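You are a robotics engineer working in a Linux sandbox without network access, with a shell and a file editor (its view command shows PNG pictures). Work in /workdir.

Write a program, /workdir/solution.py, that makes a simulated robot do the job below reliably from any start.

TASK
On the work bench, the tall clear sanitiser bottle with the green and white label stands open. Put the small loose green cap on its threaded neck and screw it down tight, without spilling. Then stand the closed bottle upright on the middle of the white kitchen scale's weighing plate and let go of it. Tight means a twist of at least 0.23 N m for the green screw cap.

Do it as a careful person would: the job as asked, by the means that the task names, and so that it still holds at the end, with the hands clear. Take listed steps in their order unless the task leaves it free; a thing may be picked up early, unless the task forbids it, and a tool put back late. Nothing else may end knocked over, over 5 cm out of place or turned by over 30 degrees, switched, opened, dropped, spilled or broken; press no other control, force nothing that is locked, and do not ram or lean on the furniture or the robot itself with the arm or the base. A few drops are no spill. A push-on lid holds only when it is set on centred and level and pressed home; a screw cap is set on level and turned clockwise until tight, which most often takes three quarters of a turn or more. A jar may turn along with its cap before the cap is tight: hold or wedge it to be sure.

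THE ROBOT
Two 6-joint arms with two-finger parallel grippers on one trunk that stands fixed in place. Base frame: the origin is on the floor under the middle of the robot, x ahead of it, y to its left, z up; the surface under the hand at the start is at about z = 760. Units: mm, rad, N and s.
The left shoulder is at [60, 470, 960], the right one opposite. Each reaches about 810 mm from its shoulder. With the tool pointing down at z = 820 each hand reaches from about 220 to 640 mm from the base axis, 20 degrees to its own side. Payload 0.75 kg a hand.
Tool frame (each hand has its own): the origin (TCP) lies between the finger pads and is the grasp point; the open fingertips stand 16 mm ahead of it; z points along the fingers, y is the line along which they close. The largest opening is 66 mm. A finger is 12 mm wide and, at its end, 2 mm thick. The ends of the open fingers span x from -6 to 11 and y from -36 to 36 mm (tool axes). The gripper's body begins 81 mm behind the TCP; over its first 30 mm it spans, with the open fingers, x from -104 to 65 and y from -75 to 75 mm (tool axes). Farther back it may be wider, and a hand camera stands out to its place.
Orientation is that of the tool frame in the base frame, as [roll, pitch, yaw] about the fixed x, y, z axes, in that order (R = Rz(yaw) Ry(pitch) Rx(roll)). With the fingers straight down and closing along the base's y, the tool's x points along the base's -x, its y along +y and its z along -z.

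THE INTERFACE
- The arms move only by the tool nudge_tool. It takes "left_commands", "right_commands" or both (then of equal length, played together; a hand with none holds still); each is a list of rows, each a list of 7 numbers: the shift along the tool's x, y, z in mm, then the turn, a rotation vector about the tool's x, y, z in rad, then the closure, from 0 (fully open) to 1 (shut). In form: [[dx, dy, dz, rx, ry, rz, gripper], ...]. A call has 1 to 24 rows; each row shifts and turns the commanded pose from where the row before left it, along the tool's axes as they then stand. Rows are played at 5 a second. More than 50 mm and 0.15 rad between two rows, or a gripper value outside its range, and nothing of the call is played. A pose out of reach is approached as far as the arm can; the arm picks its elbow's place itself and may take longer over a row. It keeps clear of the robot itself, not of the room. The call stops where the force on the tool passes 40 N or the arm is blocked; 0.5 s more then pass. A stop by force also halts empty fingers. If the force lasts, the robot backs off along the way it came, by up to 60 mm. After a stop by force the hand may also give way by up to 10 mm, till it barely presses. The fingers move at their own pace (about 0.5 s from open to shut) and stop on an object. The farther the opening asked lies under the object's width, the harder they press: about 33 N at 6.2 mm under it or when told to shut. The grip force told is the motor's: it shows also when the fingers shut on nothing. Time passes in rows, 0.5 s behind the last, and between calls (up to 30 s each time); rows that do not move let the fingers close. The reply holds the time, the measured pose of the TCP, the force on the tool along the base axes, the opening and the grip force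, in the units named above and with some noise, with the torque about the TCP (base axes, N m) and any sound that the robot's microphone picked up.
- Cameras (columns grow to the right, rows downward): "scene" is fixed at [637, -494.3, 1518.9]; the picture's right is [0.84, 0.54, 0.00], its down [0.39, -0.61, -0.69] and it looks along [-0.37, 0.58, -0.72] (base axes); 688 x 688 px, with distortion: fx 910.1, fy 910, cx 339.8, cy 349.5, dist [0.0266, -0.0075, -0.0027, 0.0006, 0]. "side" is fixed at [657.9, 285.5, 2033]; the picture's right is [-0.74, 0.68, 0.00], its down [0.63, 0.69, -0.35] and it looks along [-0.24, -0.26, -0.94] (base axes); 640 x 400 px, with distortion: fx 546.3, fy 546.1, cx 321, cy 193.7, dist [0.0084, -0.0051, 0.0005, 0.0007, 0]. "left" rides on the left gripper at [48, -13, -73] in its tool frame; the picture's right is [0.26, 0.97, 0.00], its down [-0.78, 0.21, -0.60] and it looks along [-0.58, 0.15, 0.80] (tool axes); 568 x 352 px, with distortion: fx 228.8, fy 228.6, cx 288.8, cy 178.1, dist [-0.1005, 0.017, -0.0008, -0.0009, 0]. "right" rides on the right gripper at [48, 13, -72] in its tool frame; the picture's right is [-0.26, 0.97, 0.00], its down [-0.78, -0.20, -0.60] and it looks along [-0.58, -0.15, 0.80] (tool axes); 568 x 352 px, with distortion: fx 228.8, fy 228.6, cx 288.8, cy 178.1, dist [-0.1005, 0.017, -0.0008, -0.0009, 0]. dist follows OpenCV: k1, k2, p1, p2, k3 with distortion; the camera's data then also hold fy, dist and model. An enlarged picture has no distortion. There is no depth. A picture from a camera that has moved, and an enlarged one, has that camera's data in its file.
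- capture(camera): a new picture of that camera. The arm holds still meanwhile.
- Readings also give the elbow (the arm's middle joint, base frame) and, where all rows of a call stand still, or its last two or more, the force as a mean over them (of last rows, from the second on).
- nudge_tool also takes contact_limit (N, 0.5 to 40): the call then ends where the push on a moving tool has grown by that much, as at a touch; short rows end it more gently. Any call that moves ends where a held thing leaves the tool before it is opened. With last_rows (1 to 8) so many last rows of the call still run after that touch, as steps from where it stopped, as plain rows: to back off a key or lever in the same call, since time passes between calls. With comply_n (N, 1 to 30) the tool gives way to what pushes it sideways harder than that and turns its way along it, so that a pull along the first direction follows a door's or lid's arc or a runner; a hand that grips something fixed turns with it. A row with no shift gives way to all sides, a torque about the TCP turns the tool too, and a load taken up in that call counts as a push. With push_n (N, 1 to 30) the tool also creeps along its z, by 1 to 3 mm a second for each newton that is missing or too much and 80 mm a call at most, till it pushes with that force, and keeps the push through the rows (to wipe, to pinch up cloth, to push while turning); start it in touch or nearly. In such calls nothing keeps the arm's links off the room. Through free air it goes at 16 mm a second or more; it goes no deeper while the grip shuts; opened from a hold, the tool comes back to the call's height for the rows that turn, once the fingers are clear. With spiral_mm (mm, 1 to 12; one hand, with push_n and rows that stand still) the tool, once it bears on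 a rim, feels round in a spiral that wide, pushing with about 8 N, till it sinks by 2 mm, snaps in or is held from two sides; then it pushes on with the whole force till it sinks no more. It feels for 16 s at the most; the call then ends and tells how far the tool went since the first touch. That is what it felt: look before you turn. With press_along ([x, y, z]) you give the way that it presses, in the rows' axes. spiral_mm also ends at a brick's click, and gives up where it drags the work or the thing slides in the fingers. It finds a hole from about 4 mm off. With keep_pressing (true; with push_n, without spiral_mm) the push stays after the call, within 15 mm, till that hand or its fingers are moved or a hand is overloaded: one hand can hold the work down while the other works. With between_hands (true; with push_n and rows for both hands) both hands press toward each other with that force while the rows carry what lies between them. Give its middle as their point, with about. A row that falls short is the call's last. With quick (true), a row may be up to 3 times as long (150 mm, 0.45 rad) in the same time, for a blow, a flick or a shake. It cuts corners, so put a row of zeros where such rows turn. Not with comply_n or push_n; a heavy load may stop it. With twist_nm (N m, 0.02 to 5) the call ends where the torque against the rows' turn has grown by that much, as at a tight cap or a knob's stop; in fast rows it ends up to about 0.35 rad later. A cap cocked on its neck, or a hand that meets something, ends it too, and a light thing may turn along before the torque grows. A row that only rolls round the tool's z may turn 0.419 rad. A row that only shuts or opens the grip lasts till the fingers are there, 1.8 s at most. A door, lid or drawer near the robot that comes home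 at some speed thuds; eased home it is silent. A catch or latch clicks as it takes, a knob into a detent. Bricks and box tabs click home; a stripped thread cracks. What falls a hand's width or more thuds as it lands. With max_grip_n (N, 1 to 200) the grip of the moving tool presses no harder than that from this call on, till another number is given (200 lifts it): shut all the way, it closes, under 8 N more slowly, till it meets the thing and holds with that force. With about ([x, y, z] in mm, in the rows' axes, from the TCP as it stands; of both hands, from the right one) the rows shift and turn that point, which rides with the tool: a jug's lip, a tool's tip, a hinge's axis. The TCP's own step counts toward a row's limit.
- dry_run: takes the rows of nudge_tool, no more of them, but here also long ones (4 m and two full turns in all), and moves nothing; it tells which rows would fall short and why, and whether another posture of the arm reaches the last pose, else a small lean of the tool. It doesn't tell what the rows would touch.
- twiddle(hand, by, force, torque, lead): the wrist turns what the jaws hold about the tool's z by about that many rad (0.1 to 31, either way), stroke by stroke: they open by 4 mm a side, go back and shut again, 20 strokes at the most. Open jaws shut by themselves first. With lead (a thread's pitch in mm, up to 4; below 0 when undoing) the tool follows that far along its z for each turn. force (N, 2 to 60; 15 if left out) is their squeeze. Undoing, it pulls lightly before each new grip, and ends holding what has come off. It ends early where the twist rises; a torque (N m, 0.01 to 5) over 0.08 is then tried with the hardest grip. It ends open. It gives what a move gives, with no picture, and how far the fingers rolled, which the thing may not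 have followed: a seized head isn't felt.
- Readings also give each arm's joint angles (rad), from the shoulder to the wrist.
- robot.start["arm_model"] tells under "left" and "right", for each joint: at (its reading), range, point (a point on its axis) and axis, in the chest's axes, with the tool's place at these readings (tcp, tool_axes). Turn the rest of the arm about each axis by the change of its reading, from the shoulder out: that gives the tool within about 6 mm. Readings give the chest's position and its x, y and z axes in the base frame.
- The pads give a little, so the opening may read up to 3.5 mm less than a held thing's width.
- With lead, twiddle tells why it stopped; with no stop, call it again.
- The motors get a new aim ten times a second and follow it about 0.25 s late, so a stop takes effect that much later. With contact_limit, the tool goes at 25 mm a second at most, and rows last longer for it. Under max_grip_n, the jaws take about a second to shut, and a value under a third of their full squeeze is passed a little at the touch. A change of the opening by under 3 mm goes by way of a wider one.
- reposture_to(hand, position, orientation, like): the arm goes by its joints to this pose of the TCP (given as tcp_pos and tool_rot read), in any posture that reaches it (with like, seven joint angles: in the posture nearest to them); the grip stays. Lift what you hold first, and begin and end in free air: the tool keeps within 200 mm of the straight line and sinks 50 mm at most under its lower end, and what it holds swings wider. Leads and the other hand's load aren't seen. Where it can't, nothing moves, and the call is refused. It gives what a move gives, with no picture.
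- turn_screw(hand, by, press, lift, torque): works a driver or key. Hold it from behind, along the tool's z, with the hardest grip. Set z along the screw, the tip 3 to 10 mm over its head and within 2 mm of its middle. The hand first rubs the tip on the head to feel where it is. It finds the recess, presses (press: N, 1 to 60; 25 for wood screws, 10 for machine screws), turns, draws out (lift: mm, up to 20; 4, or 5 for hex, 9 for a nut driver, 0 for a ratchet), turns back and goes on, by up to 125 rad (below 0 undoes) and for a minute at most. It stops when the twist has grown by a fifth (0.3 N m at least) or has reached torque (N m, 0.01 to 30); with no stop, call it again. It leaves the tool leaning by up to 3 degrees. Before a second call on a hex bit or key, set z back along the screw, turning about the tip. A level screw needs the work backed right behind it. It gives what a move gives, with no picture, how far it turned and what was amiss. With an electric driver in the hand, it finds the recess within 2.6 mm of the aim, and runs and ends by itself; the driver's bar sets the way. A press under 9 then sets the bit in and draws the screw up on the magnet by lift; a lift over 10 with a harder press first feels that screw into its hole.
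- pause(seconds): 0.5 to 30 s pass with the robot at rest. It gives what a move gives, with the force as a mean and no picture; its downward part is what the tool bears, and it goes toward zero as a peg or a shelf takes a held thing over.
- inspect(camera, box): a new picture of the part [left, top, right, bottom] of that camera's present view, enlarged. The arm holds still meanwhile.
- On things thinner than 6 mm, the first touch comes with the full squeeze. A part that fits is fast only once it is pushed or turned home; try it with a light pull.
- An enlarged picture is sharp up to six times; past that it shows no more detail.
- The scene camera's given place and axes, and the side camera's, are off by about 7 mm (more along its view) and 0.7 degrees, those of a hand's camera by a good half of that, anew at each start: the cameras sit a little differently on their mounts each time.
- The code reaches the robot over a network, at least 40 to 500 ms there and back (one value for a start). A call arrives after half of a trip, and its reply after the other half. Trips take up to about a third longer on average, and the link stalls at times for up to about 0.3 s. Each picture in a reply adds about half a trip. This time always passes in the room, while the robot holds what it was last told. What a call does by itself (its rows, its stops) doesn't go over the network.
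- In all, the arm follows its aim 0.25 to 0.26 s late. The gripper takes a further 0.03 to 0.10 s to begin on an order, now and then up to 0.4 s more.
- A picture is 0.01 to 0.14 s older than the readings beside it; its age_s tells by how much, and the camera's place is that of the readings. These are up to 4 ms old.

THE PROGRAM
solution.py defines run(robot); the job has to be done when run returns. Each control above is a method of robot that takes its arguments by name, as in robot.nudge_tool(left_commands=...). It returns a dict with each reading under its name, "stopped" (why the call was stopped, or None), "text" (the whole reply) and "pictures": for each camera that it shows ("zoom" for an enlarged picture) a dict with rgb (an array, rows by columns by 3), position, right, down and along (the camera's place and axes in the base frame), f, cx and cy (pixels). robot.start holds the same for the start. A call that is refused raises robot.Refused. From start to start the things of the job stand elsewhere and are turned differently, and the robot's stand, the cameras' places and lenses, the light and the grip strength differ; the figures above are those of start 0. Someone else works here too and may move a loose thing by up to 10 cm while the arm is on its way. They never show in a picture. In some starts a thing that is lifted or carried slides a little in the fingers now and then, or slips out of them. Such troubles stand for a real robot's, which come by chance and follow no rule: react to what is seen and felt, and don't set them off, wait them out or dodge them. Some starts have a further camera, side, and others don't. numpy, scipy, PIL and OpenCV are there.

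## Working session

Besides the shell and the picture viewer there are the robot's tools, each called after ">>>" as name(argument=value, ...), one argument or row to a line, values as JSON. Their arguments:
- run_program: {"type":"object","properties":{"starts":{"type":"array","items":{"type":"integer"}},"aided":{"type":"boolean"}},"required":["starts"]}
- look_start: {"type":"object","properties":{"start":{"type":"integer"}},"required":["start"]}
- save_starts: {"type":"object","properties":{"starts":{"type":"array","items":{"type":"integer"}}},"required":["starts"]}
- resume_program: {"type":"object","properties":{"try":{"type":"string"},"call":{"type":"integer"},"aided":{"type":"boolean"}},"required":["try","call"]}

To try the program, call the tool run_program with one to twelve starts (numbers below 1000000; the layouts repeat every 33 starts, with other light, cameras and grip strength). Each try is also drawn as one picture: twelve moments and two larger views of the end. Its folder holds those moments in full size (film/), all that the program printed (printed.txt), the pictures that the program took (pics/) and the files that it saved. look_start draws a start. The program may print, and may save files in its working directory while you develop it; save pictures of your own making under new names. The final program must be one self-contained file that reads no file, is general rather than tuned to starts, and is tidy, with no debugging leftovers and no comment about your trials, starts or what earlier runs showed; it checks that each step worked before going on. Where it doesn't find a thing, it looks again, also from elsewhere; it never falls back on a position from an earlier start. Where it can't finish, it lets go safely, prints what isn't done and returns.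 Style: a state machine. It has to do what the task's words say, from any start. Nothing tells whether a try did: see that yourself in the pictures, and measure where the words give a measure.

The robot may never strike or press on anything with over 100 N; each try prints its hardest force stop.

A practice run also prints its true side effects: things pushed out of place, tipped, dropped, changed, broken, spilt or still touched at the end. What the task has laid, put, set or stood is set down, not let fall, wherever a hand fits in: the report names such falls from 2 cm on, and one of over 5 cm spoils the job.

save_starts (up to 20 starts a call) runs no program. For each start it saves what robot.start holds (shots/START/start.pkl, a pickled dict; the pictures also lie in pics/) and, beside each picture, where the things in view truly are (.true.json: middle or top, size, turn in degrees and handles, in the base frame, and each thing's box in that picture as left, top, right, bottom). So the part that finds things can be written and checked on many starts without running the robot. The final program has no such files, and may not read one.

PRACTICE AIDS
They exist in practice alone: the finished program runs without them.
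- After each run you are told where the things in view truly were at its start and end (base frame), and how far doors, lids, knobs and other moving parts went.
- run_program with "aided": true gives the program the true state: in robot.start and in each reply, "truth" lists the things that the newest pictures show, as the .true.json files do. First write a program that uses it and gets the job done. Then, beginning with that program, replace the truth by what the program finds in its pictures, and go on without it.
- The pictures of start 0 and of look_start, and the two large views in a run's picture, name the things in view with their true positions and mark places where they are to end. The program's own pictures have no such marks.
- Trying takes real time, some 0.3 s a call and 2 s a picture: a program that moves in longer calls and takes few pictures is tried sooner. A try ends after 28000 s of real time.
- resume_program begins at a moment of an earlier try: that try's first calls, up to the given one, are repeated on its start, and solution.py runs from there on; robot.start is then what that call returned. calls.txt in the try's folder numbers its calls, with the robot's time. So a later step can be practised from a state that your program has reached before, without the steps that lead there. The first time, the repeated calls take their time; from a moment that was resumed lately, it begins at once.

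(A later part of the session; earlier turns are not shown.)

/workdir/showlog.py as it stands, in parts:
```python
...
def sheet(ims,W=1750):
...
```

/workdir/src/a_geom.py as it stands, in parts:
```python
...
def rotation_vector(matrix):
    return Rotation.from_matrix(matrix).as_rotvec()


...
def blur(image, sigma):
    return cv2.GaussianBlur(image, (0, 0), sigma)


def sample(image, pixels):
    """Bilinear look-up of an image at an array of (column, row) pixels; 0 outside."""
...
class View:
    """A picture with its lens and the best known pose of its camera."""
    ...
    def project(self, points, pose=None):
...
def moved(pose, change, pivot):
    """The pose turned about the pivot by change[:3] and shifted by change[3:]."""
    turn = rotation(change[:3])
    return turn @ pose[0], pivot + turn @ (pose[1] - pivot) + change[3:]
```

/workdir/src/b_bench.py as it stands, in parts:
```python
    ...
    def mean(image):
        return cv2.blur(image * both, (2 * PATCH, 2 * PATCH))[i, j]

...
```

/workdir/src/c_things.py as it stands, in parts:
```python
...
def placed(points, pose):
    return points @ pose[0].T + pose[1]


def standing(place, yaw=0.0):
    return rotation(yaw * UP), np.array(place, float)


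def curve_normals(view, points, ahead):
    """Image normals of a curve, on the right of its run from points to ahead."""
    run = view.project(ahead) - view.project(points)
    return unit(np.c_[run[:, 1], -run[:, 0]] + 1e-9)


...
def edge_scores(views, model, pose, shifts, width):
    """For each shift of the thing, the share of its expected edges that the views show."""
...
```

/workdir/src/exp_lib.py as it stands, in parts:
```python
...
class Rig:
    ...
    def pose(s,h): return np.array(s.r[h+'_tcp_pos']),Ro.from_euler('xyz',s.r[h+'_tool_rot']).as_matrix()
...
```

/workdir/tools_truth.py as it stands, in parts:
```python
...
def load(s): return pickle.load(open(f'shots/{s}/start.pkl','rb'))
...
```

```bash
cd /workdir && cat src/c_things.py src/exp_lib.py src/e2.py
```

```text
# ---------------------------------------------------------------- finding things by their outlines

BOTTLE_PROFILE = [(30.0, 0.0), (33.3, 4.0), (33.3, 120.0), (30.5, 138.0), (22.0, 150.0), (12.3, 160.0)]
BOTTLE_RADIUS = 33.6
NECK_RADIUS, NECK_FOOT, NECK_TOP = 12.3, 160.0, 176.0
LABEL_BANDS = [(37.0, 44.0), (100.0, 108.5)]
CAP_RADIUS, CAP_HEIGHT = 15.0, 16.0
SCALE_HALF, SCALE_CORNER, SCALE_HEIGHT = np.array([85.0, 110.0]), 20.0, 18.0
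SCALE_BUTTON = np.array([-55.0, 86.0, SCALE_HEIGHT + 2])
SCALE_PLATE = np.array([0.0, -18.0, SCALE_HEIGHT])

LESS_WARM = np.array([0.0, -1 / 0.12, 0.0])
GREENER = np.array([0.0, 0.0, 1 / 0.2])
CAP_GREEN = np.array([0.0, -1 / 1.2, 1 / 0.45])
WHITER = np.array([1 / 1.5, -1 / 0.6, 0.0])


def ring(radius, z, count=72):
    angles = np.linspace(0, 2 * np.pi, count, endpoint=False)
    return np.c_[radius * np.cos(angles), radius * np.sin(angles), np.full(count, z)]


def placed(points, pose):
    return points @ pose[0].T + pose[1]


def standing(place, yaw=0.0):
    return rotation(yaw * UP), np.array(place, float)


def curve_normals(view, points, ahead):
    """Image normals of a curve, on the right of its run from points to ahead."""
    run = view.project(ahead) - view.project(points)
    return unit(np.c_[run[:, 1], -run[:, 0]] + 1e-9)


def silhouette(view, solid, pose, spacing):
    """Points on the outline of a convex solid, in its own frame, and their outward image normals."""
    local = (placed(solid, pose) - view.pose[1]) @ view.pose[0]
    if local[:, 2].min() < 8:
        return np.zeros((0, 3)), np.zeros((0, 2))
    hull = cv2.convexHull((1000 * local[:, :2] / local[:, 2:]).astype(np.float32), returnPoints=False)[:, 0]
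    hull = np.r_[hull, hull[0]]
    flat = local[hull, :2] / local[hull, 2:] * local[:, 2].mean()
    length = np.r_[0, np.cumsum(np.linalg.norm(np.diff(flat, axis=0), axis=1))]
    at = np.arange(0.3, length[-1] - 0.3, spacing)
    points, behind, ahead = (np.column_stack([np.interp(at + d, length, c) for c in solid[hull].T])
                             for d in (0, -0.3, 0.3))
    return points, curve_normals(view, placed(behind, pose), placed(ahead, pose))


BODY_SOLID = np.vstack([ring(r, z) for r, z in BOTTLE_PROFILE])
NECK_SOLID = np.vstack([ring(NECK_RADIUS, NECK_FOOT), ring(NECK_RADIUS, NECK_TOP)])
CAP_SOLID = np.vstack([ring(CAP_RADIUS, 0.0), ring(CAP_RADIUS, CAP_HEIGHT - 1), ring(CAP_RADIUS - 1, CAP_HEIGHT)])
SCALE_SOLID = np.vstack([corner + np.c_[np.sign(corner[:, :2] + 1e-6) * (SCALE_HALF - SCALE_CORNER), np.zeros(72)]
                         for corner in (ring(SCALE_CORNER, 6.0), ring(SCALE_CORNER, SCALE_HEIGHT - 1.5))])


def bottle_edges(view, pose):
    """Edges to expect: points in the thing's frame, image normals, and the colour step inward across them."""
    edges = [(*silhouette(view, BODY_SOLID, pose, 4.0), LESS_WARM),
             (*silhouette(view, NECK_SOLID, pose, 3.0), LESS_WARM)]
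    eye = (view.pose[1] - pose[1]) @ pose[0]
    for number, band in enumerate(LABEL_BANDS):
        for z, outward in zip(band, (-1, 1)):
            points = ring(BOTTLE_RADIUS, z, 48)
            facing = np.sum(unit(points * [1, 1, 0]) * unit(eye - points), 1)
            points = points[(facing > 0.12) | ((facing < -0.15) & (number == 1))]
            here = placed(points, pose)
            normals = curve_normals(view, here, placed(points @ rotation(0.01 * UP).T, pose))
            away = view.project(here + outward * pose[0][:, 2]) - view.project(here)
            edges.append((points, normals * np.sign(np.sum(normals * away, 1))[:, None], GREENER))
    return edges


def cap_edges(view, pose):
    return [(*silhouette(view, CAP_SOLID, pose, 1.5), CAP_GREEN)]


def scale_edges(view, pose):
    return [(*silhouette(view, SCALE_SOLID, pose, 6.0), WHITER)]


def pixels_per_mm(view, point):
    return view.focal[0] / max((point - view.pose[1]) @ view.pose[0][:, 2], 30.0)


def edge_image(view, colour, sigma):
    sigma = 2 ** (round(2 * np.log2(max(sigma, 0.7))) / 2)
    key = (tuple(colour), sigma)
    if key not in view.cache:
        view.cache[key] = blur(view.logs() @ colour.astype(np.float32), sigma)
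    return view.cache[key]


def edge_scores(views, model, pose, shifts, width):
    """For each shift of the thing, the share of its expected edges that the views show."""
    total, count = np.zeros(len(shifts)), np.zeros(len(shifts))
    for view in views:
        step = max(1.0, width * pixels_per_mm(view, pose[1] + 60 * UP))
        for points, normals, colour in model(view, pose):
            if len(points):
                image = edge_image(view, colour, 0.6 * step)
                pixels = view.project(placed(points, pose) + shifts[:, None])
                jump = sample(image, pixels - step * normals) - sample(image, pixels + step * normals)
                seen = view.inside(pixels, step + 1)
                total += np.sum(np.clip(jump, -0.5, 1.0) * seen, 1)
                count += np.sum(0.3 + 0.7 * seen, 1)
    return total / (count + 1e-6)


def square(half, step):
    line = np.arange(-half, half + 1e-6, step)
    return np.array([(x, y, 0.0) for x in line for y in line])


def fit_edges(views, model, pose, spread, reaches=(4.0, 2.0, 1.2)):
    """Fit the thing's pose to the nearest edges; returns it with the share of edges that were found."""
    start, change, share = pose, np.zeros(6), 0.0
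    for reach in reaches:
        marks = []
        for view in views:
            for points, normals, colour in model(view, pose):
                if not len(points):
                    continue
                density = pixels_per_mm(view, placed(points, pose).mean(0))
                step = max(1.0, 0.35 * density)
                span = max(reach * density, 1.5)
                offsets = np.linspace(-span, span, 33)
                pixels = view.project(placed(points, pose))
                line = pixels[:, None] + offsets[:, None] * normals[:, None]
                image = edge_image(view, colour, 0.7 * step)
                jump = sample(image, line - step * normals[:, None]) - sample(image, line + step * normals[:, None])
                best = np.argmax(jump * (1 - 0.25 * (offsets / span) ** 2), 1)
                strength = jump[np.arange(len(best)), best]
                seen = view.inside(pixels, span + step + 1)
                found = seen & (best > 0) & (best < len(offsets) - 1) & (strength > 0.35)
                aims = pixels + offsets[best, None] * normals
                weights = np.minimum(strength, 1.5) / np.hypot(0.5, 0.3 * density)
                marks.append((view, points[found], normals[found], aims[found], weights[found], seen.sum()))
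        if sum(len(mark[1]) for mark in marks) < 8:
            return pose, 0.0

        def misfit(trial):
            trial_pose = moved(start, trial * spread, start[1])
            gaps = [weights * np.sum((view.project(placed(points, trial_pose)) - aims) * normals, 1)
                    for view, points, normals, aims, weights, _ in marks]
            return np.nan_to_num(np.concatenate([*gaps, trial]), nan=9.0)

        fit = least_squares(misfit, change, loss="cauchy", f_scale=max(1.0, 0.7 * reach), max_nfev=20)
        change = fit.x
        pose = moved(start, change * spread, start[1])
        share = np.sum(np.abs(fit.fun[:-6]) < 2.0) / max(sum(mark[5] for mark in marks), 40)
    return pose, share


ON_BENCH = np.r_[0.0, 0.0, 0.0, 10.0, 10.0, 0.0]


def find_near(views, model, place, half, spread=ON_BENCH):
    """Best fit of an upright round thing within half a square's side of a place."""
    tiles = square(60.0 * np.ceil(max(half - 30, 0) / 60), 60.0)
    shifts = square(min(half, 30.0), 3.0)
    peaks = []
    for tile in tiles:
        scores = edge_scores(views, model, standing(place + tile), shifts, 2.5)
        peaks.append((scores.max(), place + tile + shifts[scores.argmax()]))
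    best = max(peaks, key=lambda peak: peak[0])[1]
    pose, _ = fit_edges(views, model, standing(best), spread)
    return pose[1], edge_scores(views, model, pose, np.zeros((1, 3)), 1.2)[0]


def find_scale(views):
    """Pose of the scale, with its display end toward its own +y, and how well its outline shows."""
    cells = GRID[::4, ::4] + SCALE_HEIGHT * UP
    evidence = np.zeros(cells.shape[:2], np.float32)
    for view in views:
        light, warmth, green = np.moveaxis(blur(view.logs(), 1.0) - wood_colour(view), -1, 0)
        white = (warmth < -0.55) & (light > -0.1) & (np.abs(green - 0.27) < 0.15)
        evidence += sample(white.astype(np.float32) - wood_mask(view), view.project(cells))
    around = square(160.0, 4 * CELL)[:, :2]
    best = (-np.inf,)
    for yaw in np.radians(np.arange(-90, 90, 4)):
        beyond = np.max(np.abs(around @ rotation(yaw * UP)[:2, :2]) - SCALE_HALF, 1)
        kernel = np.select([beyond < 0, beyond < 15], [1.0, -1.0]).astype(np.float32)
        scores = cv2.filter2D(evidence, -1, kernel.reshape(65, 65), borderType=cv2.BORDER_CONSTANT)
        best = max(best, (scores.max(), yaw, scores.argmax()))
    pose = standing(cells.reshape(-1, 3)[best[2]] - SCALE_HEIGHT * UP, best[1])
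    pose, share = fit_edges(views, scale_edges, pose, np.r_[0, 0, 0.1, 10, 10, 0], (10.0, 5.0, 2.5))
    darkness = []
    for side in (1, -1):
        spot = placed(SCALE_BUTTON * [side, side, 1], pose)
        contrast = 0.0
        for view in views:
            inner, outer = (view.project(spot + ring(radius, 0.0, 16)) for radius in (6.5, 16.0))
            if view.inside(outer).all():
                light = view.logs()[..., 0]
                contrast += max(np.percentile(sample(light, outer), 30) - np.median(sample(light, inner)), 0.0)
        darkness.append(contrast)
    if darkness[1] > darkness[0]:
        pose = (pose[0] @ rotation(np.pi * UP), pose[1])
    return pose, share, abs(darkness[0] - darkness[1])
import numpy as np, pickle, os, time
from scipy.spatial.transform import Rotation as Ro
np.set_printoptions(precision=1,suppress=True,linewidth=200)
def side(az,pi):
    az,pi=np.radians([az,pi])
    z=np.array([np.cos(az)*np.cos(pi),np.sin(az)*np.cos(pi),-np.sin(pi)]);x=np.array([np.cos(az)*np.sin(pi),np.sin(az)*np.sin(pi),np.cos(pi)])
    return np.array([x,np.cross(z,x),z]).T
DOWN=np.diag([-1.,1,-1])
class Rig:
    def __init__(s,robot):
        s.robot=robot;s.r=robot.start;s.grip={'left':0,'right':0};s.log=[('start',robot.start)]
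    def pose(s,h): return np.array(s.r[h+'_tcp_pos']),Ro.from_euler('xyz',s.r[h+'_tool_rot']).as_matrix()
    def call(s,h,rows,**kw):
        s.r=s.robot.nudge_tool(**{h+'_commands':[list(map(float,r)) for r in rows]},**kw)
        if s.r['stopped']: print('  stopped:',s.r['stopped'])
        return s.r
    def move(s,h,p,R=None,step=30,turn=0.12,**kw):
        p0,R0=s.pose(h);R=R0 if R is None else R;p=np.array(p,float)
        rv=Ro.from_matrix(R0.T@R).as_rotvec()
        n=int(max(1,np.ceil(np.linalg.norm(p-p0)/step),np.ceil(np.linalg.norm(rv)/turn)))
        rows=[]
        for i in range(n):
            Ri=R0@Ro.from_rotvec(rv*i/n).as_matrix()
            rows.append([*(Ri.T@(p-p0)/n),*(rv/n),s.grip[h]])
        for i in range(0,n,24):
            if s.call(h,rows[i:i+24],**kw)['stopped']: break
    def go(s,h,p,R,n=2,**kw):
        for i in range(n): s.move(h,p,R,**kw)
        q,Q=s.pose(h);print(h,'at',q,'err',q-p,np.degrees(Ro.from_matrix(Q@R.T).as_rotvec()),'F',s.r[h+'_wrist_force'],s.r[h+'_wrist_torque'])
    def close(s,h,g,**kw):
        s.grip[h]=g;s.call(h,[[0,0,0,0,0,0,g]],**kw);print(h,'grip',g,s.r[h+'_gripper_width'],s.r[h+'_gripper_force'])
    def shot(s,cam,tag):
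        r=s.robot.capture(camera=cam);e=dict(s.r);e['pictures']=r['pictures'];e['truth']=r.get('truth');s.log.append((tag,e));return r['pictures'][cam]
    def zoom(s,cam,P,h,tag,p=None):
        p=p or s.robot.start['pictures'][cam]
        d=np.array(P,float)-p['position'];u,v=p['cx']+p['f']*(d@p['right'])/(d@p['along']),p['cy']+p['f']*(d@p['down'])/(d@p['along'])
        H,W=p['rgb'].shape[:2];u=np.clip(u,h,W-h);v=np.clip(v,h,H-h)
        r=s.robot.inspect(camera=cam,box=[int(u-h),int(v-h),int(u+h),int(v+h)]);e=dict(s.r);e['pictures']=r['pictures'];e['truth']=r.get('truth');s.log.append((tag,e));return r['pictures']['zoom']
    def true(s,name):
        for tag,e in s.log[::-1]:
            pass
        for t in s.r['truth']:
            if t['name']==name: return t
    def save(s): pickle.dump(s.log,open('log.pkl','wb'))
def run(robot):
    g=Rig(robot)
    B=np.array(g.true('sanitiser refill bottle')['centre']);C=np.array(g.true('green screw cap')['centre'])
    g.zoom('scene',B,120,'sz')
    g.go('right',[360,-260,1040],DOWN,1)
    def box(cam,b,tag):
        r=robot.inspect(camera=cam,box=b);e=dict(g.r);e['pictures']=r['pictures'];g.log.append((tag,e))
    g.shot('right','rf');box('right',[190,60,430,210],'rfz')
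    g.go('left',[400,130,1050],side(-85,90),1)
    g.go('left',[420,60,1050],side(-85,60),1)
    g.shot('left','lf');box('left',[170,60,410,210],'lfz')
    R=side(-85,0)
    N=np.array([B[0],B[1],928.])
    g.go('left',N-170*R[:,2]+[0,0,60],R,1)
    g.go('left',N-170*R[:,2]+[0,0,-5],R)
    p=g.shot('left','lh');g.zoom('left',B+[0,0,30],70,'lhz',p)
    R=side(-85,15)
    g.go('left',N-130*R[:,2],R)
    p=g.shot('left','l130');g.zoom('left',B+[0,0,10],85,'lz130',p)
    g.go('left',N-70*R[:,2]+[0,0,-5],R)
    p=g.shot('left','l70');g.zoom('left',N,70,'lz70',p)
    g.go('right',[C[0],C[1],1000],DOWN,1)
    p=g.shot('right','rc');g.zoom('right',C,30,'rcz',p)
    g.go('right',[B[0],B[1],1000],DOWN)
    p=g.shot('right','rb');g.zoom('right',N,70,'rz',p)
    g.save()
```

```bash
cd /workdir && cat tools_truth.py showlog.py t_reg.py t_prof.py t_fit.py kin.py; ls runs/005_start2 runs/005_start2/*/ | head -60; cat shots/0/pics/*scene.true.json | head -c 2500
```

```text
import pickle,json,glob,numpy as np
def load(s): return pickle.load(open(f'shots/{s}/start.pkl','rb'))
def truth(s):
    d={}
    for f in glob.glob(f'shots/{s}/pics/*.true.json'):
        cam=f.split('000_')[1].split('.')[0]
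        for t in json.load(open(f))['things']:
            e=d.setdefault(t['name'],dict(t)); e.setdefault('cams',{})[cam]=t.get('box')
    return d
import pickle,sys,cv2,numpy as np
def sheet(ims,W=1750):
    rows=[];cur=[];w=0
    for i in ims:
        if w+i.shape[1]>W and cur: rows.append(cur);cur=[];w=0
        cur.append(i);w+=i.shape[1]
    rows.append(cur);out=[]
    for r in rows:
        h=max(i.shape[0] for i in r);o=np.zeros((h,W,3),np.uint8);x=0
        for i in r: o[:i.shape[0],x:x+i.shape[1]]=i[:,:W-x];x+=i.shape[1]
        out.append(o)
    return np.vstack(out)
if __name__=='__main__':
    log=pickle.load(open(sys.argv[1]+'/log.pkl','rb'));tags=sys.argv[2:]
    ims=[]
    for tag,e in log:
        if (tags and tag not in tags) or (not tags and tag=='start'): continue
        for c,p in e['pictures'].items():
            i=p['rgb'][:,:,::-1].copy()
            if i.shape[0]>500: i=cv2.resize(i,(568,568),interpolation=cv2.INTER_AREA)
            cv2.putText(i,tag,(5,22),0,0.8,(0,255,255),2);ims.append(i)
    cv2.imwrite('v/a.png',sheet(sorted(ims,key=lambda i:i.shape[0]),1710))
exec(open('src/a_geom.py').read()+open('src/b_bench.py').read())
from tools_truth import *
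import time,sys
np.set_printoptions(precision=1,suppress=True,linewidth=200)
def setup(st,cams=('side','right','left')):
    V={c:View(p,c) for c,p in st['pictures'].items()}
    for c,v in V.items():
        v.pivot=np.array(st[c+'_tcp_pos']) if c in('left','right') else v.told[1]
        v.spread=HAND_ERROR if c in('left','right') else FIXED_CAMERA_ERROR
    b=Bench(V['scene']);ok=[];info=[]
    for c in cams:
        v=V[c];r=b.locate(v,v.pivot,v.spread*(1 if c!='side' else 2));info.append((c,r,v.support,v.overlap))
        if r: ok.append(v)
    b.adjust(ok)
    return V,b,info
if __name__=='__main__':
  for s in range(int(sys.argv[1]),int(sys.argv[2])):
    st=load(s);t=time.time()
    V,b,info=setup(st,('right','left'))
    print(s,info,round(time.time()-t,1),[np.degrees(rotation_vector(v.pose[0]@v.told[0].T)) for v in b.views],b.views[0].pose[1]-b.views[0].told[1])
from t_reg import *
from showlog import sheet
cal=pickle.load(open('cal005.pkl','rb'))
def views(d):
    o={}
    for k,(p,c,pose) in cal[d][0].items():
        v=View(p,c);v.pose=pose;o[k]=v
    return o
if __name__=='__main__':
  ims=[]
  for d in list(cal)[:8]:
    V=views(d);B=np.array(cal[d][1]['sanitiser refill bottle']['centre'])
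    v=V['lhz'];n=unit((v.pose[1]-B)*[1,1,0]);t=np.cross(UP,n)
    a,z=np.meshgrid(np.arange(-50,50,.25),np.arange(190,0,-.25))
    P=B*[1,1,0]+a[...,None]*t+(z[...,None]+760)*UP
    im=sample(v.rgb,v.project(P))[:,:,::-1].copy()
    for zz in range(10,190,10): cv2.line(im,(0,(190-zz)*4),(15,(190-zz)*4),(0,255,255));cv2.putText(im,str(zz),(17,(190-zz)*4+4),0,.4,(0,255,255))
    ims.append(im)
  cv2.imwrite('v/a.png',sheet(ims,1600))
from t_prof import *
exec(open('src/c_things.py').read())
def overlay(v,model,pose,sc=1):
    im=cv2.resize(v.rgb[:,:,::-1],None,fx=sc,fy=sc,interpolation=cv2.INTER_CUBIC)
    for pts,n,c in model(v,pose):
        for u,m in zip(v.project(placed(pts,pose)),n):
            if np.isfinite(u).all() and np.abs(u).max()<3000:
                u=(u+.5)*sc-.5;cv2.line(im,tuple(np.rint(u*8).astype(int)),tuple(np.rint((u+3*m)*8).astype(int)),(255,0,255),1,cv2.LINE_AA,3)
    return im
if __name__=='__main__':
  ims=[]
  for d in cal:
    V=views(d);T=cal[d][1];B=np.array(T['sanitiser refill bottle']['centre'])*[1,1,0]+760*UP
    t=time.time();p,s=find_near([V['scene']],bottle_edges,np.array([420,-40,760.]),200);t=time.time()-t
    c,sc=find_near([V['scene'],V['right']],cap_edges,np.array([420,-140,760.]),200)
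    S,sh,dk=find_scale([V['scene'],V['left'],V['right']])
    print(d,'B',(p-B)[:2],round(s,2),round(t,1),'C',(c-T['green screw cap']['centre'])[:2],round(sc,2),'S',placed(SCALE_PLATE,S)-T['kitchen scale pan']['top'],round(sh,2),round(dk,2))
    P,_=find_near([V[k] for k in('sz','lz130','lz70','rz')],bottle_edges,p,6)
    print('    ',end='')
    for k in('sz','lhz','l130','lz130','l70','lz70','rb','rz'):
        q,s=find_near([V[k]],bottle_edges,p,6);print(k,(q-P)[:2],round(s,2),end=' | ')
    print()
    if d[-2:] in('14','11'):
        ims+=[overlay(V[k],bottle_edges,standing(P)) for k in('lz130','lz70','rz')]+[overlay(V['rcz'],cap_edges,standing(c)),overlay(V['lf'],scale_edges,S),cv2.resize(overlay(V['sz'],bottle_edges,standing(P))[130:556],None,fx=.825,fy=.825)]
  cv2.imwrite('v/a.png',sheet(ims,1710))
from tools_truth import *
from scipy.optimize import least_squares
from scipy.spatial.transform import Rotation as Ro
np.set_printoptions(precision=2,suppress=True,linewidth=200)
AM=load(0)['arm_model']
def fk(h,q):
    m=AM[h];R=np.eye(3);t=np.zeros(3)
    for a,p,q0,qi in zip(m['axis'],m['point'],m['at'],q):
        a=np.array(a);p=np.array(p)
        if not a.any(): continue
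        r=Ro.from_rotvec(a/np.linalg.norm(a)*(qi-q0)).as_matrix()
        t=t+R@(p-r@p);R=R@r
    return R@np.array(m['tcp'])+t+[0,0,960],R@np.array(m['tool_axes']).T
def ik(h,p,R,q0):
    def f(q):
        a,b=fk(h,q);return np.r_[a-p,200*Ro.from_matrix(b@R.T).as_rotvec(),0.01*(q-q0)]
    o=least_squares(f,q0);return o.x,np.linalg.norm(o.fun[:6])
def side(az,pi):
    az,pi=np.radians([az,pi])
    z=np.array([np.cos(az)*np.cos(pi),np.sin(az)*np.cos(pi),-np.sin(pi)]);x=np.array([np.cos(az)*np.sin(pi),np.sin(az)*np.sin(pi),np.cos(pi)])
    return np.array([x,np.cross(z,x),z]).T
if __name__=='__main__':
  for az,pi in ((-90,15),(-80,15)):
    for P in ([347,-138,927],[340,-77,900],[380,-70,900],[515,-22,927],[475,-88,927],[378,65,927],[378,185,927],[470,112,975],[520,112,950],[470,212,950],[470,312,950],[400,150,1040],[560,-150,927],[300,-230,927]):
        q=np.array(AM['left']['at']);p0,R0=fk('left',q);R1=side(az,pi)
        Rm=side(az,90);qs=[]
        for Ra,Rb,pa,pb in((R0,Rm,p0,p0),(Rm,R1,p0,np.array(P))):
          rv=Ro.from_matrix(Rb@Ra.T).as_rotvec()
          for s in np.linspace(0,1,8):
            q,e=ik('left',pa+(pb-pa)*s,Ro.from_rotvec(rv*s).as_matrix()@Ra,q);qs.append(q)
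        print(az,pi,P,q,round(e,1),np.abs(qs).max(0)[4:])
  D=np.diag([-1,1,-1.])
  for P in ([380,-70,940],[380,-70,990],[400,-50,990],[360,-30,990],[430,-190,777],[480,-140,777],[430,-90,777],[480,-140,990],[530,-60,777]):
    print(P,np.hypot(P[0]-60,P[1]+470).round(),*ik('right',P,D,np.array(AM['right']['at'])))
runs/005_start2:
calls.txt
film
film.png
log.pkl
pics
printed.txt
solution.py

runs/005_start2/film/:
00_0s.png
01_7s.png
02_7s.png
03_13s.png
04_13s.png
05_18s.png
06_18s.png
07_23s.png
08_23s.png
09_29s.png
10_29s.png
11_32s.png

runs/005_start2/pics/:
000_left.json
000_left.png
000_right.json
000_right.png
000_scene.json
000_scene.png
000_side.json
000_side.png
001_zoom.json
001_zoom.png
003_right.json
003_right.png
004_zoom.json
004_zoom.png
008_left.json
008_left.png
009_zoom.json
009_zoom.png
014_left.json
014_left.png
015_zoom.json
015_zoom.png
019_left.json
019_left.png
020_zoom.json
020_zoom.png
023_left.json
023_left.png
025_zoom.json
025_zoom.png
027_right.json
027_right.png
028_zoom.json
028_zoom.png
032_right.json
032_right.png
{"time_s": 0.0, "things": [{"name": "sanitiser refill bottle", "centre": [385.0, -59.0, 848.0], "size": [68.0, 67.0, 176.0], "yaw": -43.0, "tilt": 0, "foot_top_z": [760.0, 936.0], "box": [346, 384, 424, 541]}, {"name": "kitchen scale pan", "top": [470.0, 112.0, 778.0], "size": [146.0, 140.0], "yaw": 180.0}, {"name": "kitchen scale", "centre": [470.0, 130.0, 769.0], "size": [170.0, 220.0, 18.0], "yaw": 180.0, "tilt": 0, "foot_top_z": [760.0, 778.0], "box": [430, 324, 656, 521]}, {"name": "kitchen scale tare button", "centre": [415.0, 216.0, 779.0], "handles": [[415.0, 216.0, 781.0]], "moves": "slides", "axis": [0.0, 0.0, -1.0], "now": -0.0, "shut_open": [0.0, 2.0], "box": [525, 335, 541, 348]}, {"name": "pink spray button",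 "centre": [570.0, -130.0, 871.0], "handles": [[570.0, -130.0, 878.0]], "moves": "slides", "axis": [0.0, 0.0, -1.0], "now": -0.0, "shut_open": [0.0, 5.0], "box": [535, 597, 554, 620]}, {"name": "clear spray cover", "centre": [570.0, -130.0, 867.0], "size": [19.0, 18.0, 28.0], "yaw": -170.0, "tilt": 0, "foot_top_z": [853.0, 881.0], "box": [529, 592, 559, 631]}, {"name": "pink spray top", "centre": [570.0, -130.0, 813.0], "size": [23.0, 23.0, 94.0], "yaw": -170.0, "tilt": 0, "foot_top_z": [766.0, 860.0], "box": [516, 608, 556, 662]}, {"name": "small pink-topped spray bottle", "centre": [570.0, -130.0, 805.0], "size": [31.0, 31.0, 91.0], "yaw": -170.0, "tilt": 0, "foot_top_z": [760.0, 851.0], "box": [506, 618, 556, 688]}, {"name": "green screw cap", "centre": [430.0, -190.0, 768.0], "size": [30.0, 30.0, 16.0], "yaw": 180.0, "tilt": 0, "foot_top_z": [760.0, 776.0], "box": [330, 619, 365, 659]}, {"name": "small orange pump", "centre": [575.0, -215.0, 871.0], "handles": [[570.0, -215.0, 875.0]], "moves": "slides", "axis": [0.0, 0.0, -1.0], "now": -0.0, "shut_open": [0.0, 6.0], "box": [486, 691, 509, 698]}, {"name": "white spray button", "centre": [570.0, -300.0, 871.0], "handles": [[570.0, -300.0, 878.0]], "moves": "slides", "axis": [0.0, 0.0, -1.0], "now": -0.0, "shut_open": [0.0, 5.0]}, {"name": "clear spray cover", "centre": [570.0, -300.0, 867.0], "size": [19.0, 18.0, 28.0], "yaw": 165.0, "tilt": 0, "foot_top_z": [853.0, 881.0]}, {"name": "orange pump top", "centre": [570.0, -215.0, 812.0], "size": [23.0, 23.0, 92.0], "yaw": 4.0, "tilt": 0, "foot_top_z": [766.0, 858.0]}, {"name": "large white pump head", "centre": [581.0, -440.0, 992.0], "handles": [[585.0, -445.0, 1001.0]], "moves": "slides", "axis": [0.0, 0.0, -1.0], "now": -0.0, "shut_op
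```

View /workdir/start0/pics/000_scene.png

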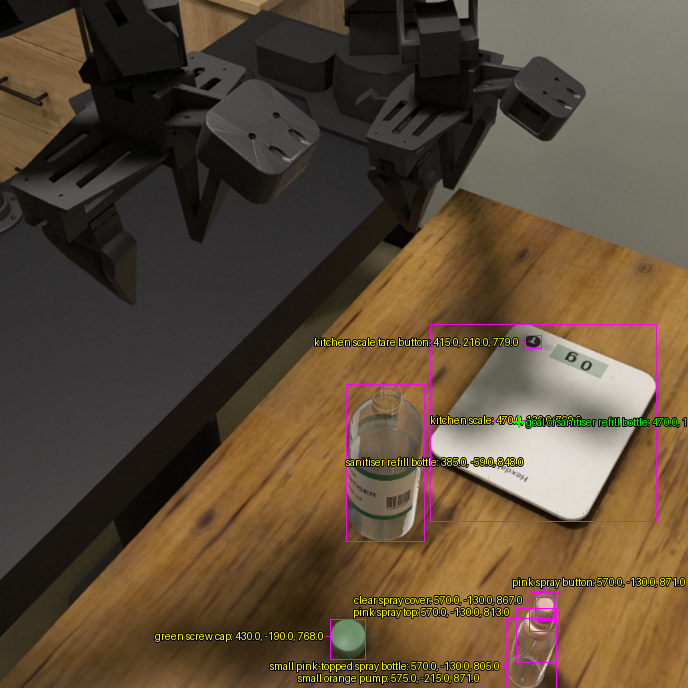

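```bash
cd /workdir && python3 - <<'E'
import pickle,cv2,numpy as np,glob
from showlog import sheet
ims=[]
for d in sorted(glob.glob('runs/005_*'))[:3]:
    log=dict(pickle.load(open(d+'/log.pkl','rb')))
    for t in('rf','lf','rfz'):
        p=list(log[t]['pictures'].values())[0];i=p['rgb'][:,:,::-1].copy()
        i=(255*(i/255.)**0.6).astype(np.uint8)
        ims.append(i)
cv2.imwrite('v/a.png',sheet(ims,1710))
E
```

```text
(no output)
```

View /workdir/v/a.png

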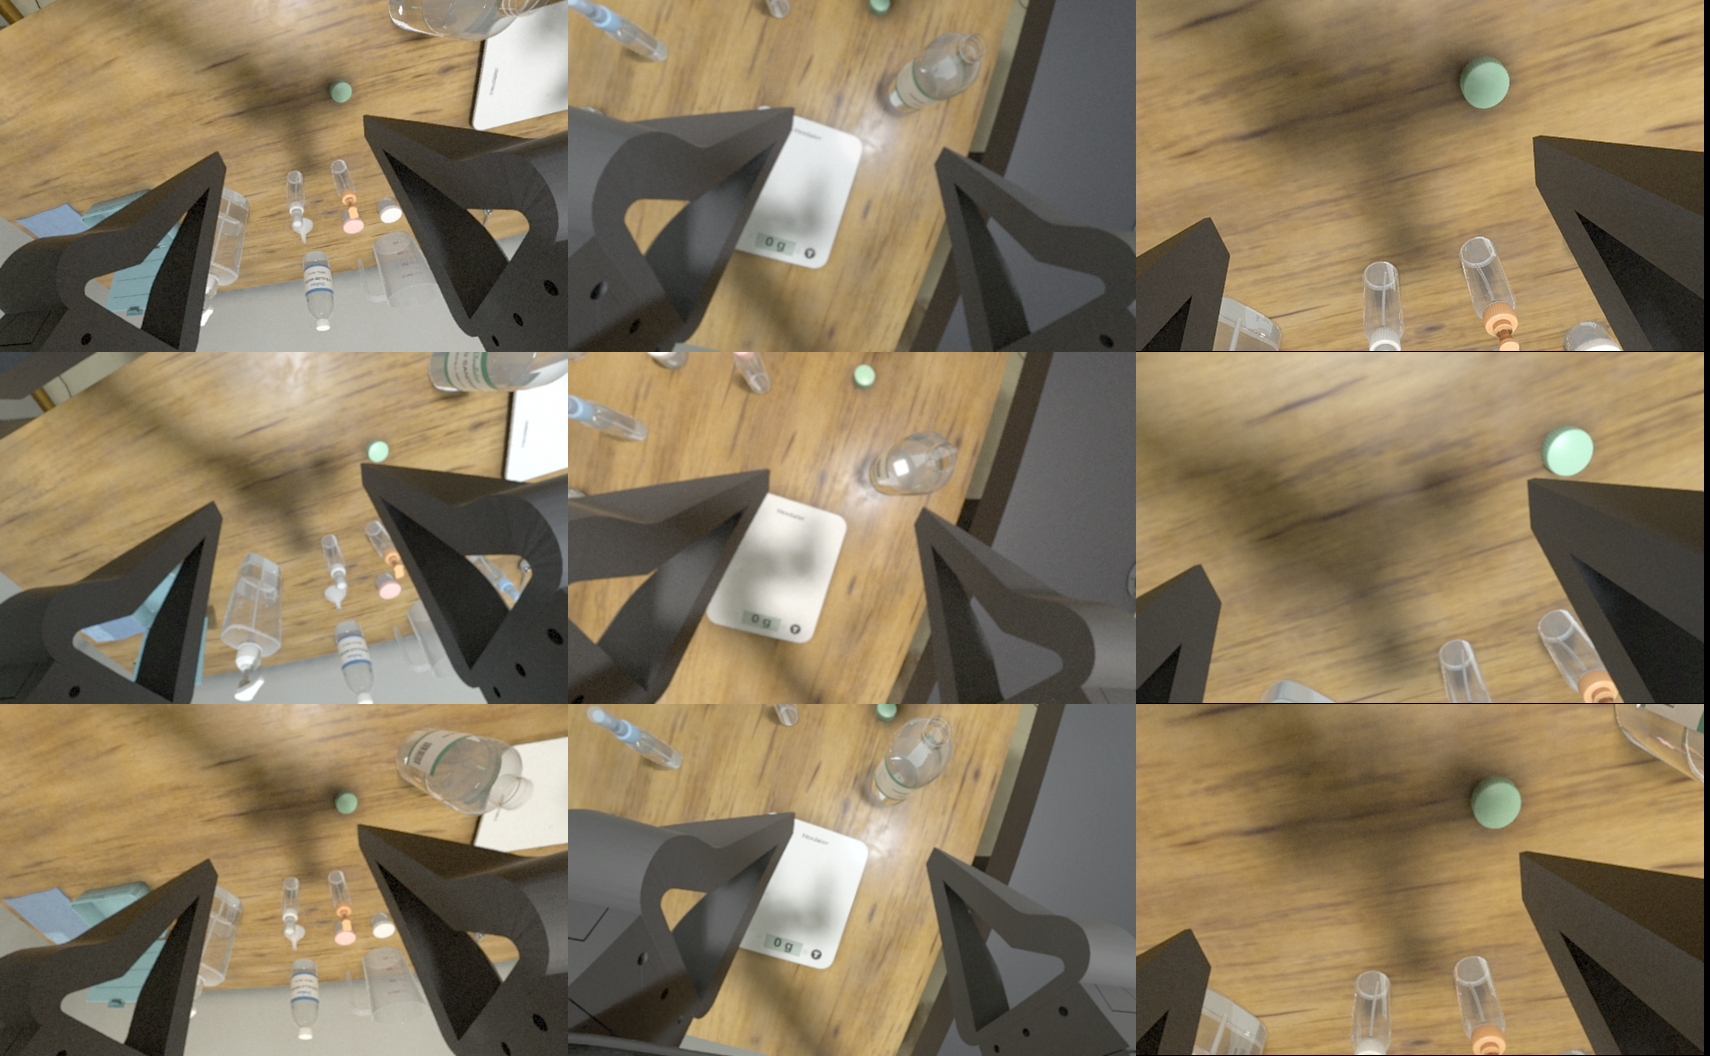

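```bash
cd /workdir && cat > t_fing.py <<'E'
from t_reg import *
from showlog import sheet
exec(open('src/c_things.py').read())
def mounted(st,h,p=None):
    v=View(p or st['pictures'][h],h);R=Rotation.from_euler('xyz',st[h+'_tool_rot']).as_matrix();t=np.array(st[h+'_tcp_pos'])
    v.pose=(R.T@v.told[0],R.T@(v.told[1]-t));return v
if __name__=='__main__':
  for h in('left','right'):
    M=[mounted(load(s),h) for s in range(40)]
    print(h,np.mean([v.pose[1] for v in M],0),np.std([v.pose[1] for v in M],0),np.degrees(np.std([rotation_vector(v.pose[0]@M[0].pose[0].T) for v in M],0)))
    print([ (np.round(v.focal[0],1),v.centre) for v in M[:4]])
  ims=[]
  for h in('left','right'):
    for s in range(6):
        v=mounted(load(s),h);im=cv2.resize((255*(v.rgb[:,:,::-1]/255.)**.6).astype(np.uint8),None,fx=2,fy=2,interpolation=cv2.INTER_CUBIC)
        for y in(-33,33):
            for x,z in((-3,16),(3,16),(0,0),(0,8)):
                u=(v.project(np.array([x,y,z],float))+.5)*2-.5;cv2.circle(im,tuple(np.rint(u).astype(int)),2,(255,0,255),-1)
        ims.append(im[160:480,300:860])
  cv2.imwrite('v/a.png',sheet(ims,1690))
E
export OMP_NUM_THREADS=1; python3 t_fing.py
```

```text
left [ 48.2 -12.9 -72.3] [0.5 0.4 0.4] [0.1 0.1 0.1]
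[(np.float64(228.8), array([288.8, 178.1])), (np.float64(228.8), array([288.8, 178.1])), (np.float64(228.8), array([288.8, 178.1])), (np.float64(228.8), array([288.8, 178.1]))]
right [ 48.4  12.7 -73. ] [0.4 0.4 0.4] [0.1 0.1 0.1]
[(np.float64(228.8), array([288.8, 178.1])), (np.float64(228.8), array([288.8, 178.1])), (np.float64(228.8), array([288.8, 178.1])), (np.float64(228.8), array([288.8, 178.1]))]
```

View /workdir/v/a.png

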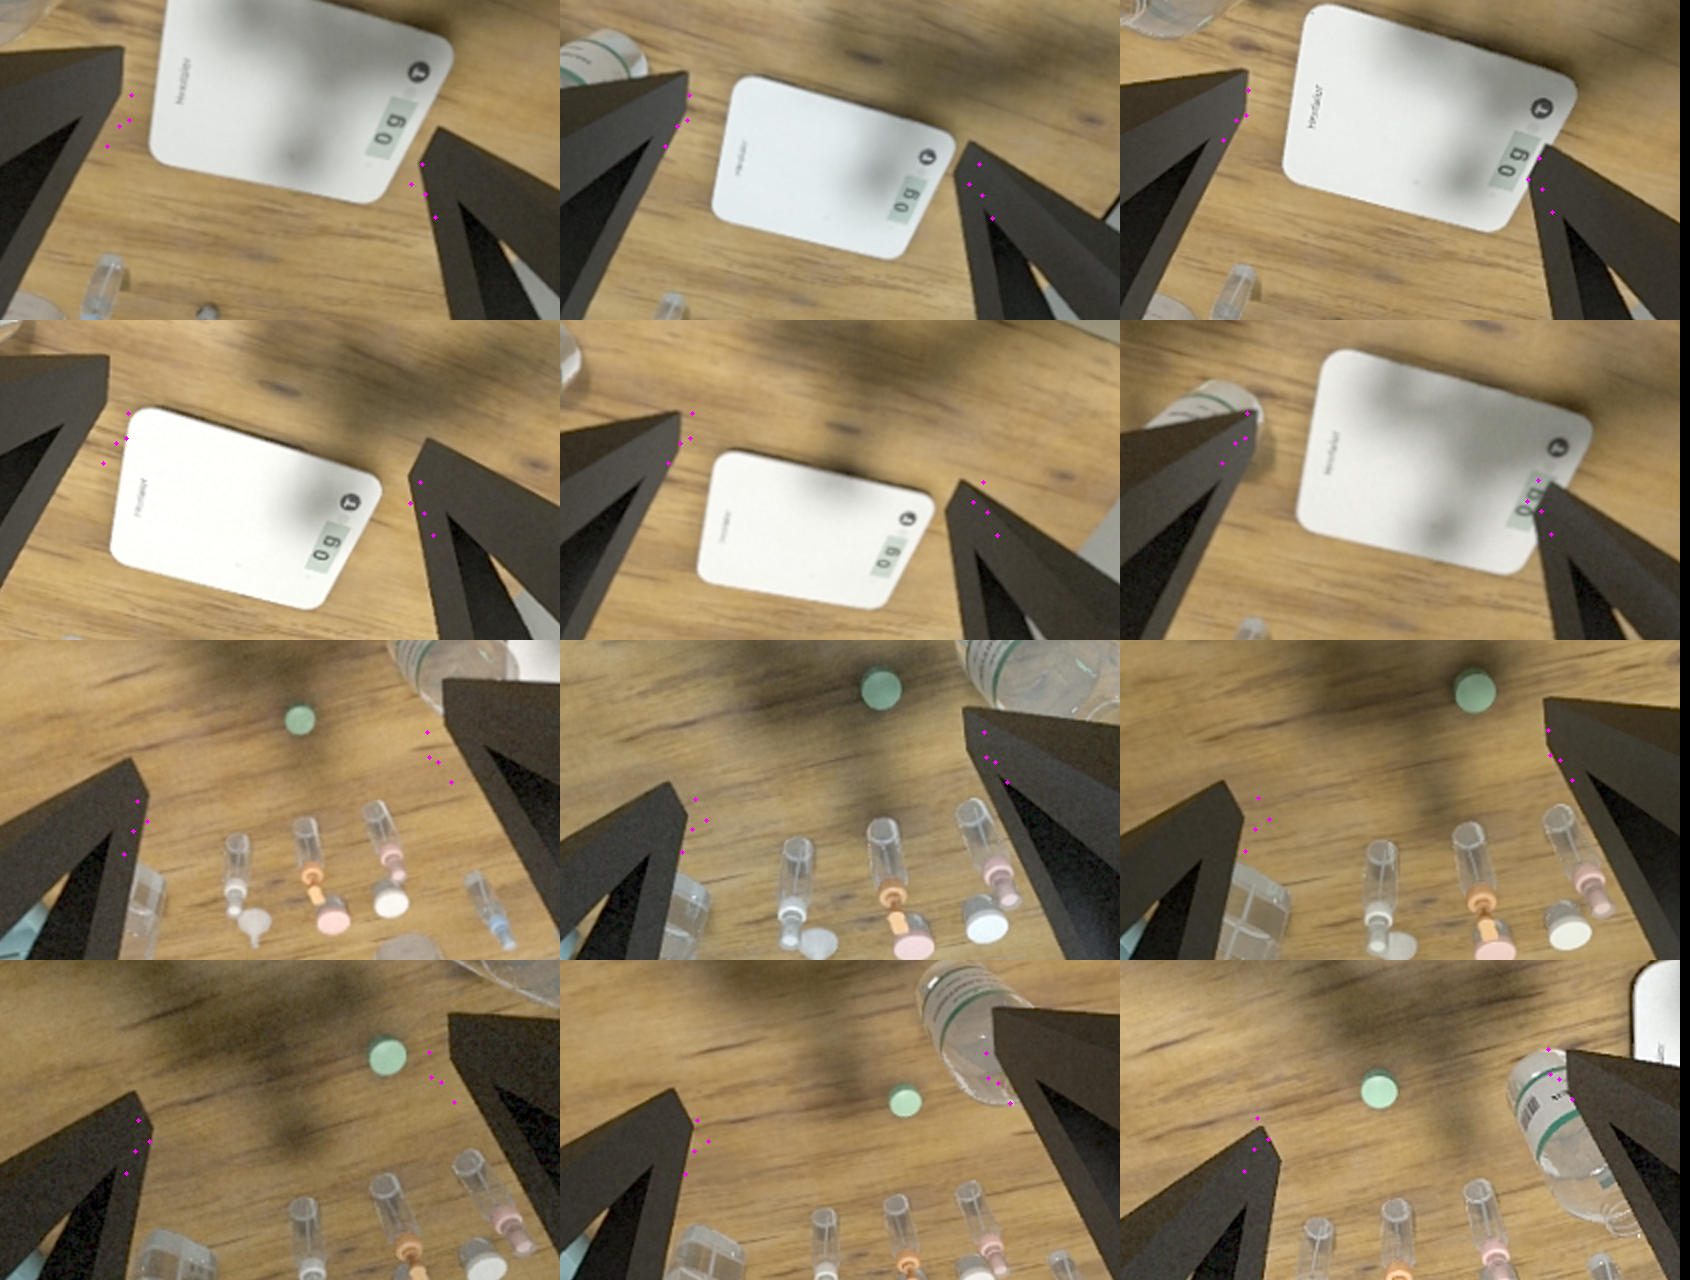

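```bash
cd /workdir && cat > t_fing2.py <<'E'
from t_fing import *
DARKER=np.array([-1/0.6,0,0.])
def lines(par,s):
    xa,xb,px,bx,by=par[:5]
    A=np.array([xa,s*33,16.]);B=np.array([xb,s*33,16.])
    return [(A+[0,s*1.5,0]+np.array([bx,s*by,-20.]),A+[0,s*1.5,0]),(A,B),(B,B+np.array([px,0,-40.]))]
def pts(par):
    P=[];Q=[]
    for s,pp in((-1,par[:5]),(1,par[5:])):
        for (a,b),n in zip(lines(pp,s),(16,8,20)):
            t=np.linspace(.15,.85,n)[:,None] if n==8 else np.linspace(.05,.95,n)[:,None]
            P.append(a+t*(b-a));Q.append(a+(t+.01*s)*(b-a))
    return np.vstack(P),np.vstack(Q)
def mk(par,sg):
    P,Q=pts(par)
    def model(view,pose): return [(P,sg*curve_normals(view,placed(P,pose),placed(Q,pose)),DARKER)]
    return model
def overlay(v,model,pose,sc=1):
    im=cv2.resize((255*(v.rgb[:,:,::-1]/255.)**.6).astype(np.uint8),None,fx=sc,fy=sc,interpolation=cv2.INTER_CUBIC)
    for pts,n,c in model(v,pose):
        for u,m in zip(v.project(placed(pts,pose)),n):
            if np.isfinite(u).all() and np.abs(u).max()<3000:
                u=(u+.5)*sc-.5;cv2.line(im,tuple(np.rint(u*8).astype(int)),tuple(np.rint((u+4*m)*8).astype(int)),(255,0,255),1,cv2.LINE_AA,3)
    return im
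if __name__=='__main__':
  par=np.array([-6,3,14,-2,16]*2,float)
  M=[mounted(load(s),h) for h in('left','right') for s in range(40)]
  g=np.arange(-10,10.1,1.25);sh=np.array([(x,y,z) for x in g for y in g for z in g[::2]])
  poses=None
  for it in range(5):
    model=mk(par,-1);marks=[];new=[]
    for k,v in enumerate(M):
        if poses is None or it==2:
            sc=edge_scores([v],model,standing([0,0,0]),sh,1.0)-0.001*(sh**2).sum(1)/5;pose=standing(sh[sc.argmax()])
        else: pose=poses[k]
        P,N,c=model(v,pose)[0];px=v.project(placed(P,pose));span=(8,4,4,2,2)[it];off=np.linspace(-span,span,65);L=px[:,None]+off[:,None]*N[:,None]
        im=blur(v.rgb.astype(np.float32).mean(2),.7);j=sample(im,L+N[:,None])-sample(im,L-N[:,None]);b=j.argmax(1);ok=(b>0)&(b<64)&(j.max(1)>8)
        marks.append((ok,px+off[b,None]*N,N));new.append(pose)
    def res(x,k,P):
        ok,aim,N=marks[k];v=M[k]
        pose=moved(standing([0,0,0]),x*np.r_[[.004]*3,[2.5]*3],v.pose[1])
        return np.r_[np.sum((v.project(placed(P,pose))-aim)*N,1)*ok/.3,x],pose
    from scipy.sparse import lil_matrix
    def f(x):
        P=pts(x[:10])[0];return np.concatenate([res(x[10+6*k:16+6*k],k,P)[0] for k in range(80)])
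    x0=np.r_[par,np.concatenate([np.r_[0,0,0,p[1]/2.5] for p in new])];n=len(f(x0))//80
    S=lil_matrix((n*80,len(x0)));S[:,:10]=1
    for k in range(80): S[n*k:n*k+n,10+6*k:16+6*k]=1
    def rho(z):
        r=np.ones((3,len(z)));w=np.tile(np.r_[np.ones(n-6),np.zeros(6)],80)>0
        r[0]=np.where(w,4*np.log1p(z/4),z);r[1]=np.where(w,1/(1+z/4),1);r[2]=0;return r
    o=least_squares(f,x0,jac_sparsity=S,loss=rho,max_nfev=30);par=o.x[:10]
    poses=[res(o.x[10+6*k:16+6*k],k,pts(par)[0])[1] for k in range(80)]
    T=np.array([p[1] for p in poses]);np.set_printoptions(precision=2)
    print(it,par,np.median(np.abs(o.fun))*.3,'mean',T[:40].mean(0),T[40:].mean(0),'sd',T.std(0),np.abs(T).max(0))
  pickle.dump((par,poses),open('fing.pkl','wb'))
  cv2.imwrite('v/a.png',sheet([overlay(M[k],mk(par,-1),poses[k],2)[140:520,290:850] for k in(0,1,2,3,4,5,40,41,42)],1690))
E
export OMP_NUM_THREADS=1; time python3 t_fing2.py
```

```text
0 [-4.31  6.85 12.96  3.5  10.77 -3.57  5.68 14.25  4.82  8.2 ] 0.02912720832057214 mean [0.85 0.11 2.96] [-0.87 -2.85  0.85] sd [6.67 4.66 5.44] [13.73 11.68 16.26]
1 [-3.7   7.32 13.03  3.01 10.64 -3.04  5.84 14.68  3.21 11.18] 0.0 mean [0.54 0.28 2.87] [-0.56 -3.2  -0.95] sd [6.28 4.71 4.31] [13.46 12.16 11.87]
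2 [ 5.76 17.22 12.89  3.99  8.76  6.92 15.66 14.31  4.57  7.04] 0.03349712015364206 mean [-0.7  -1.67  1.16] [0.72 0.19 0.92] sd [3.08 5.02 5.17] [11.1  12.06 14.63]
3 [ 5.85 17.5  12.8   3.87  9.02  7.02 15.89 14.09  4.27  8.05] 0.0 mean [-0.74 -1.59  1.03] [0.75 0.14 0.59] sd [2.88 5.11 4.15] [11.69 12.64  9.74]
4 [ 5.89 17.64 12.75  4.04  8.53  7.11 16.05 13.97  4.06  8.61] 0.0 mean [-0.74 -1.63  0.8 ] [0.75 0.12 0.38] sd [2.84 5.15 4.  ] [11.07 12.66  9.68]
real	0m23.989s
user	0m22.981s
sys	0m1.128s
```

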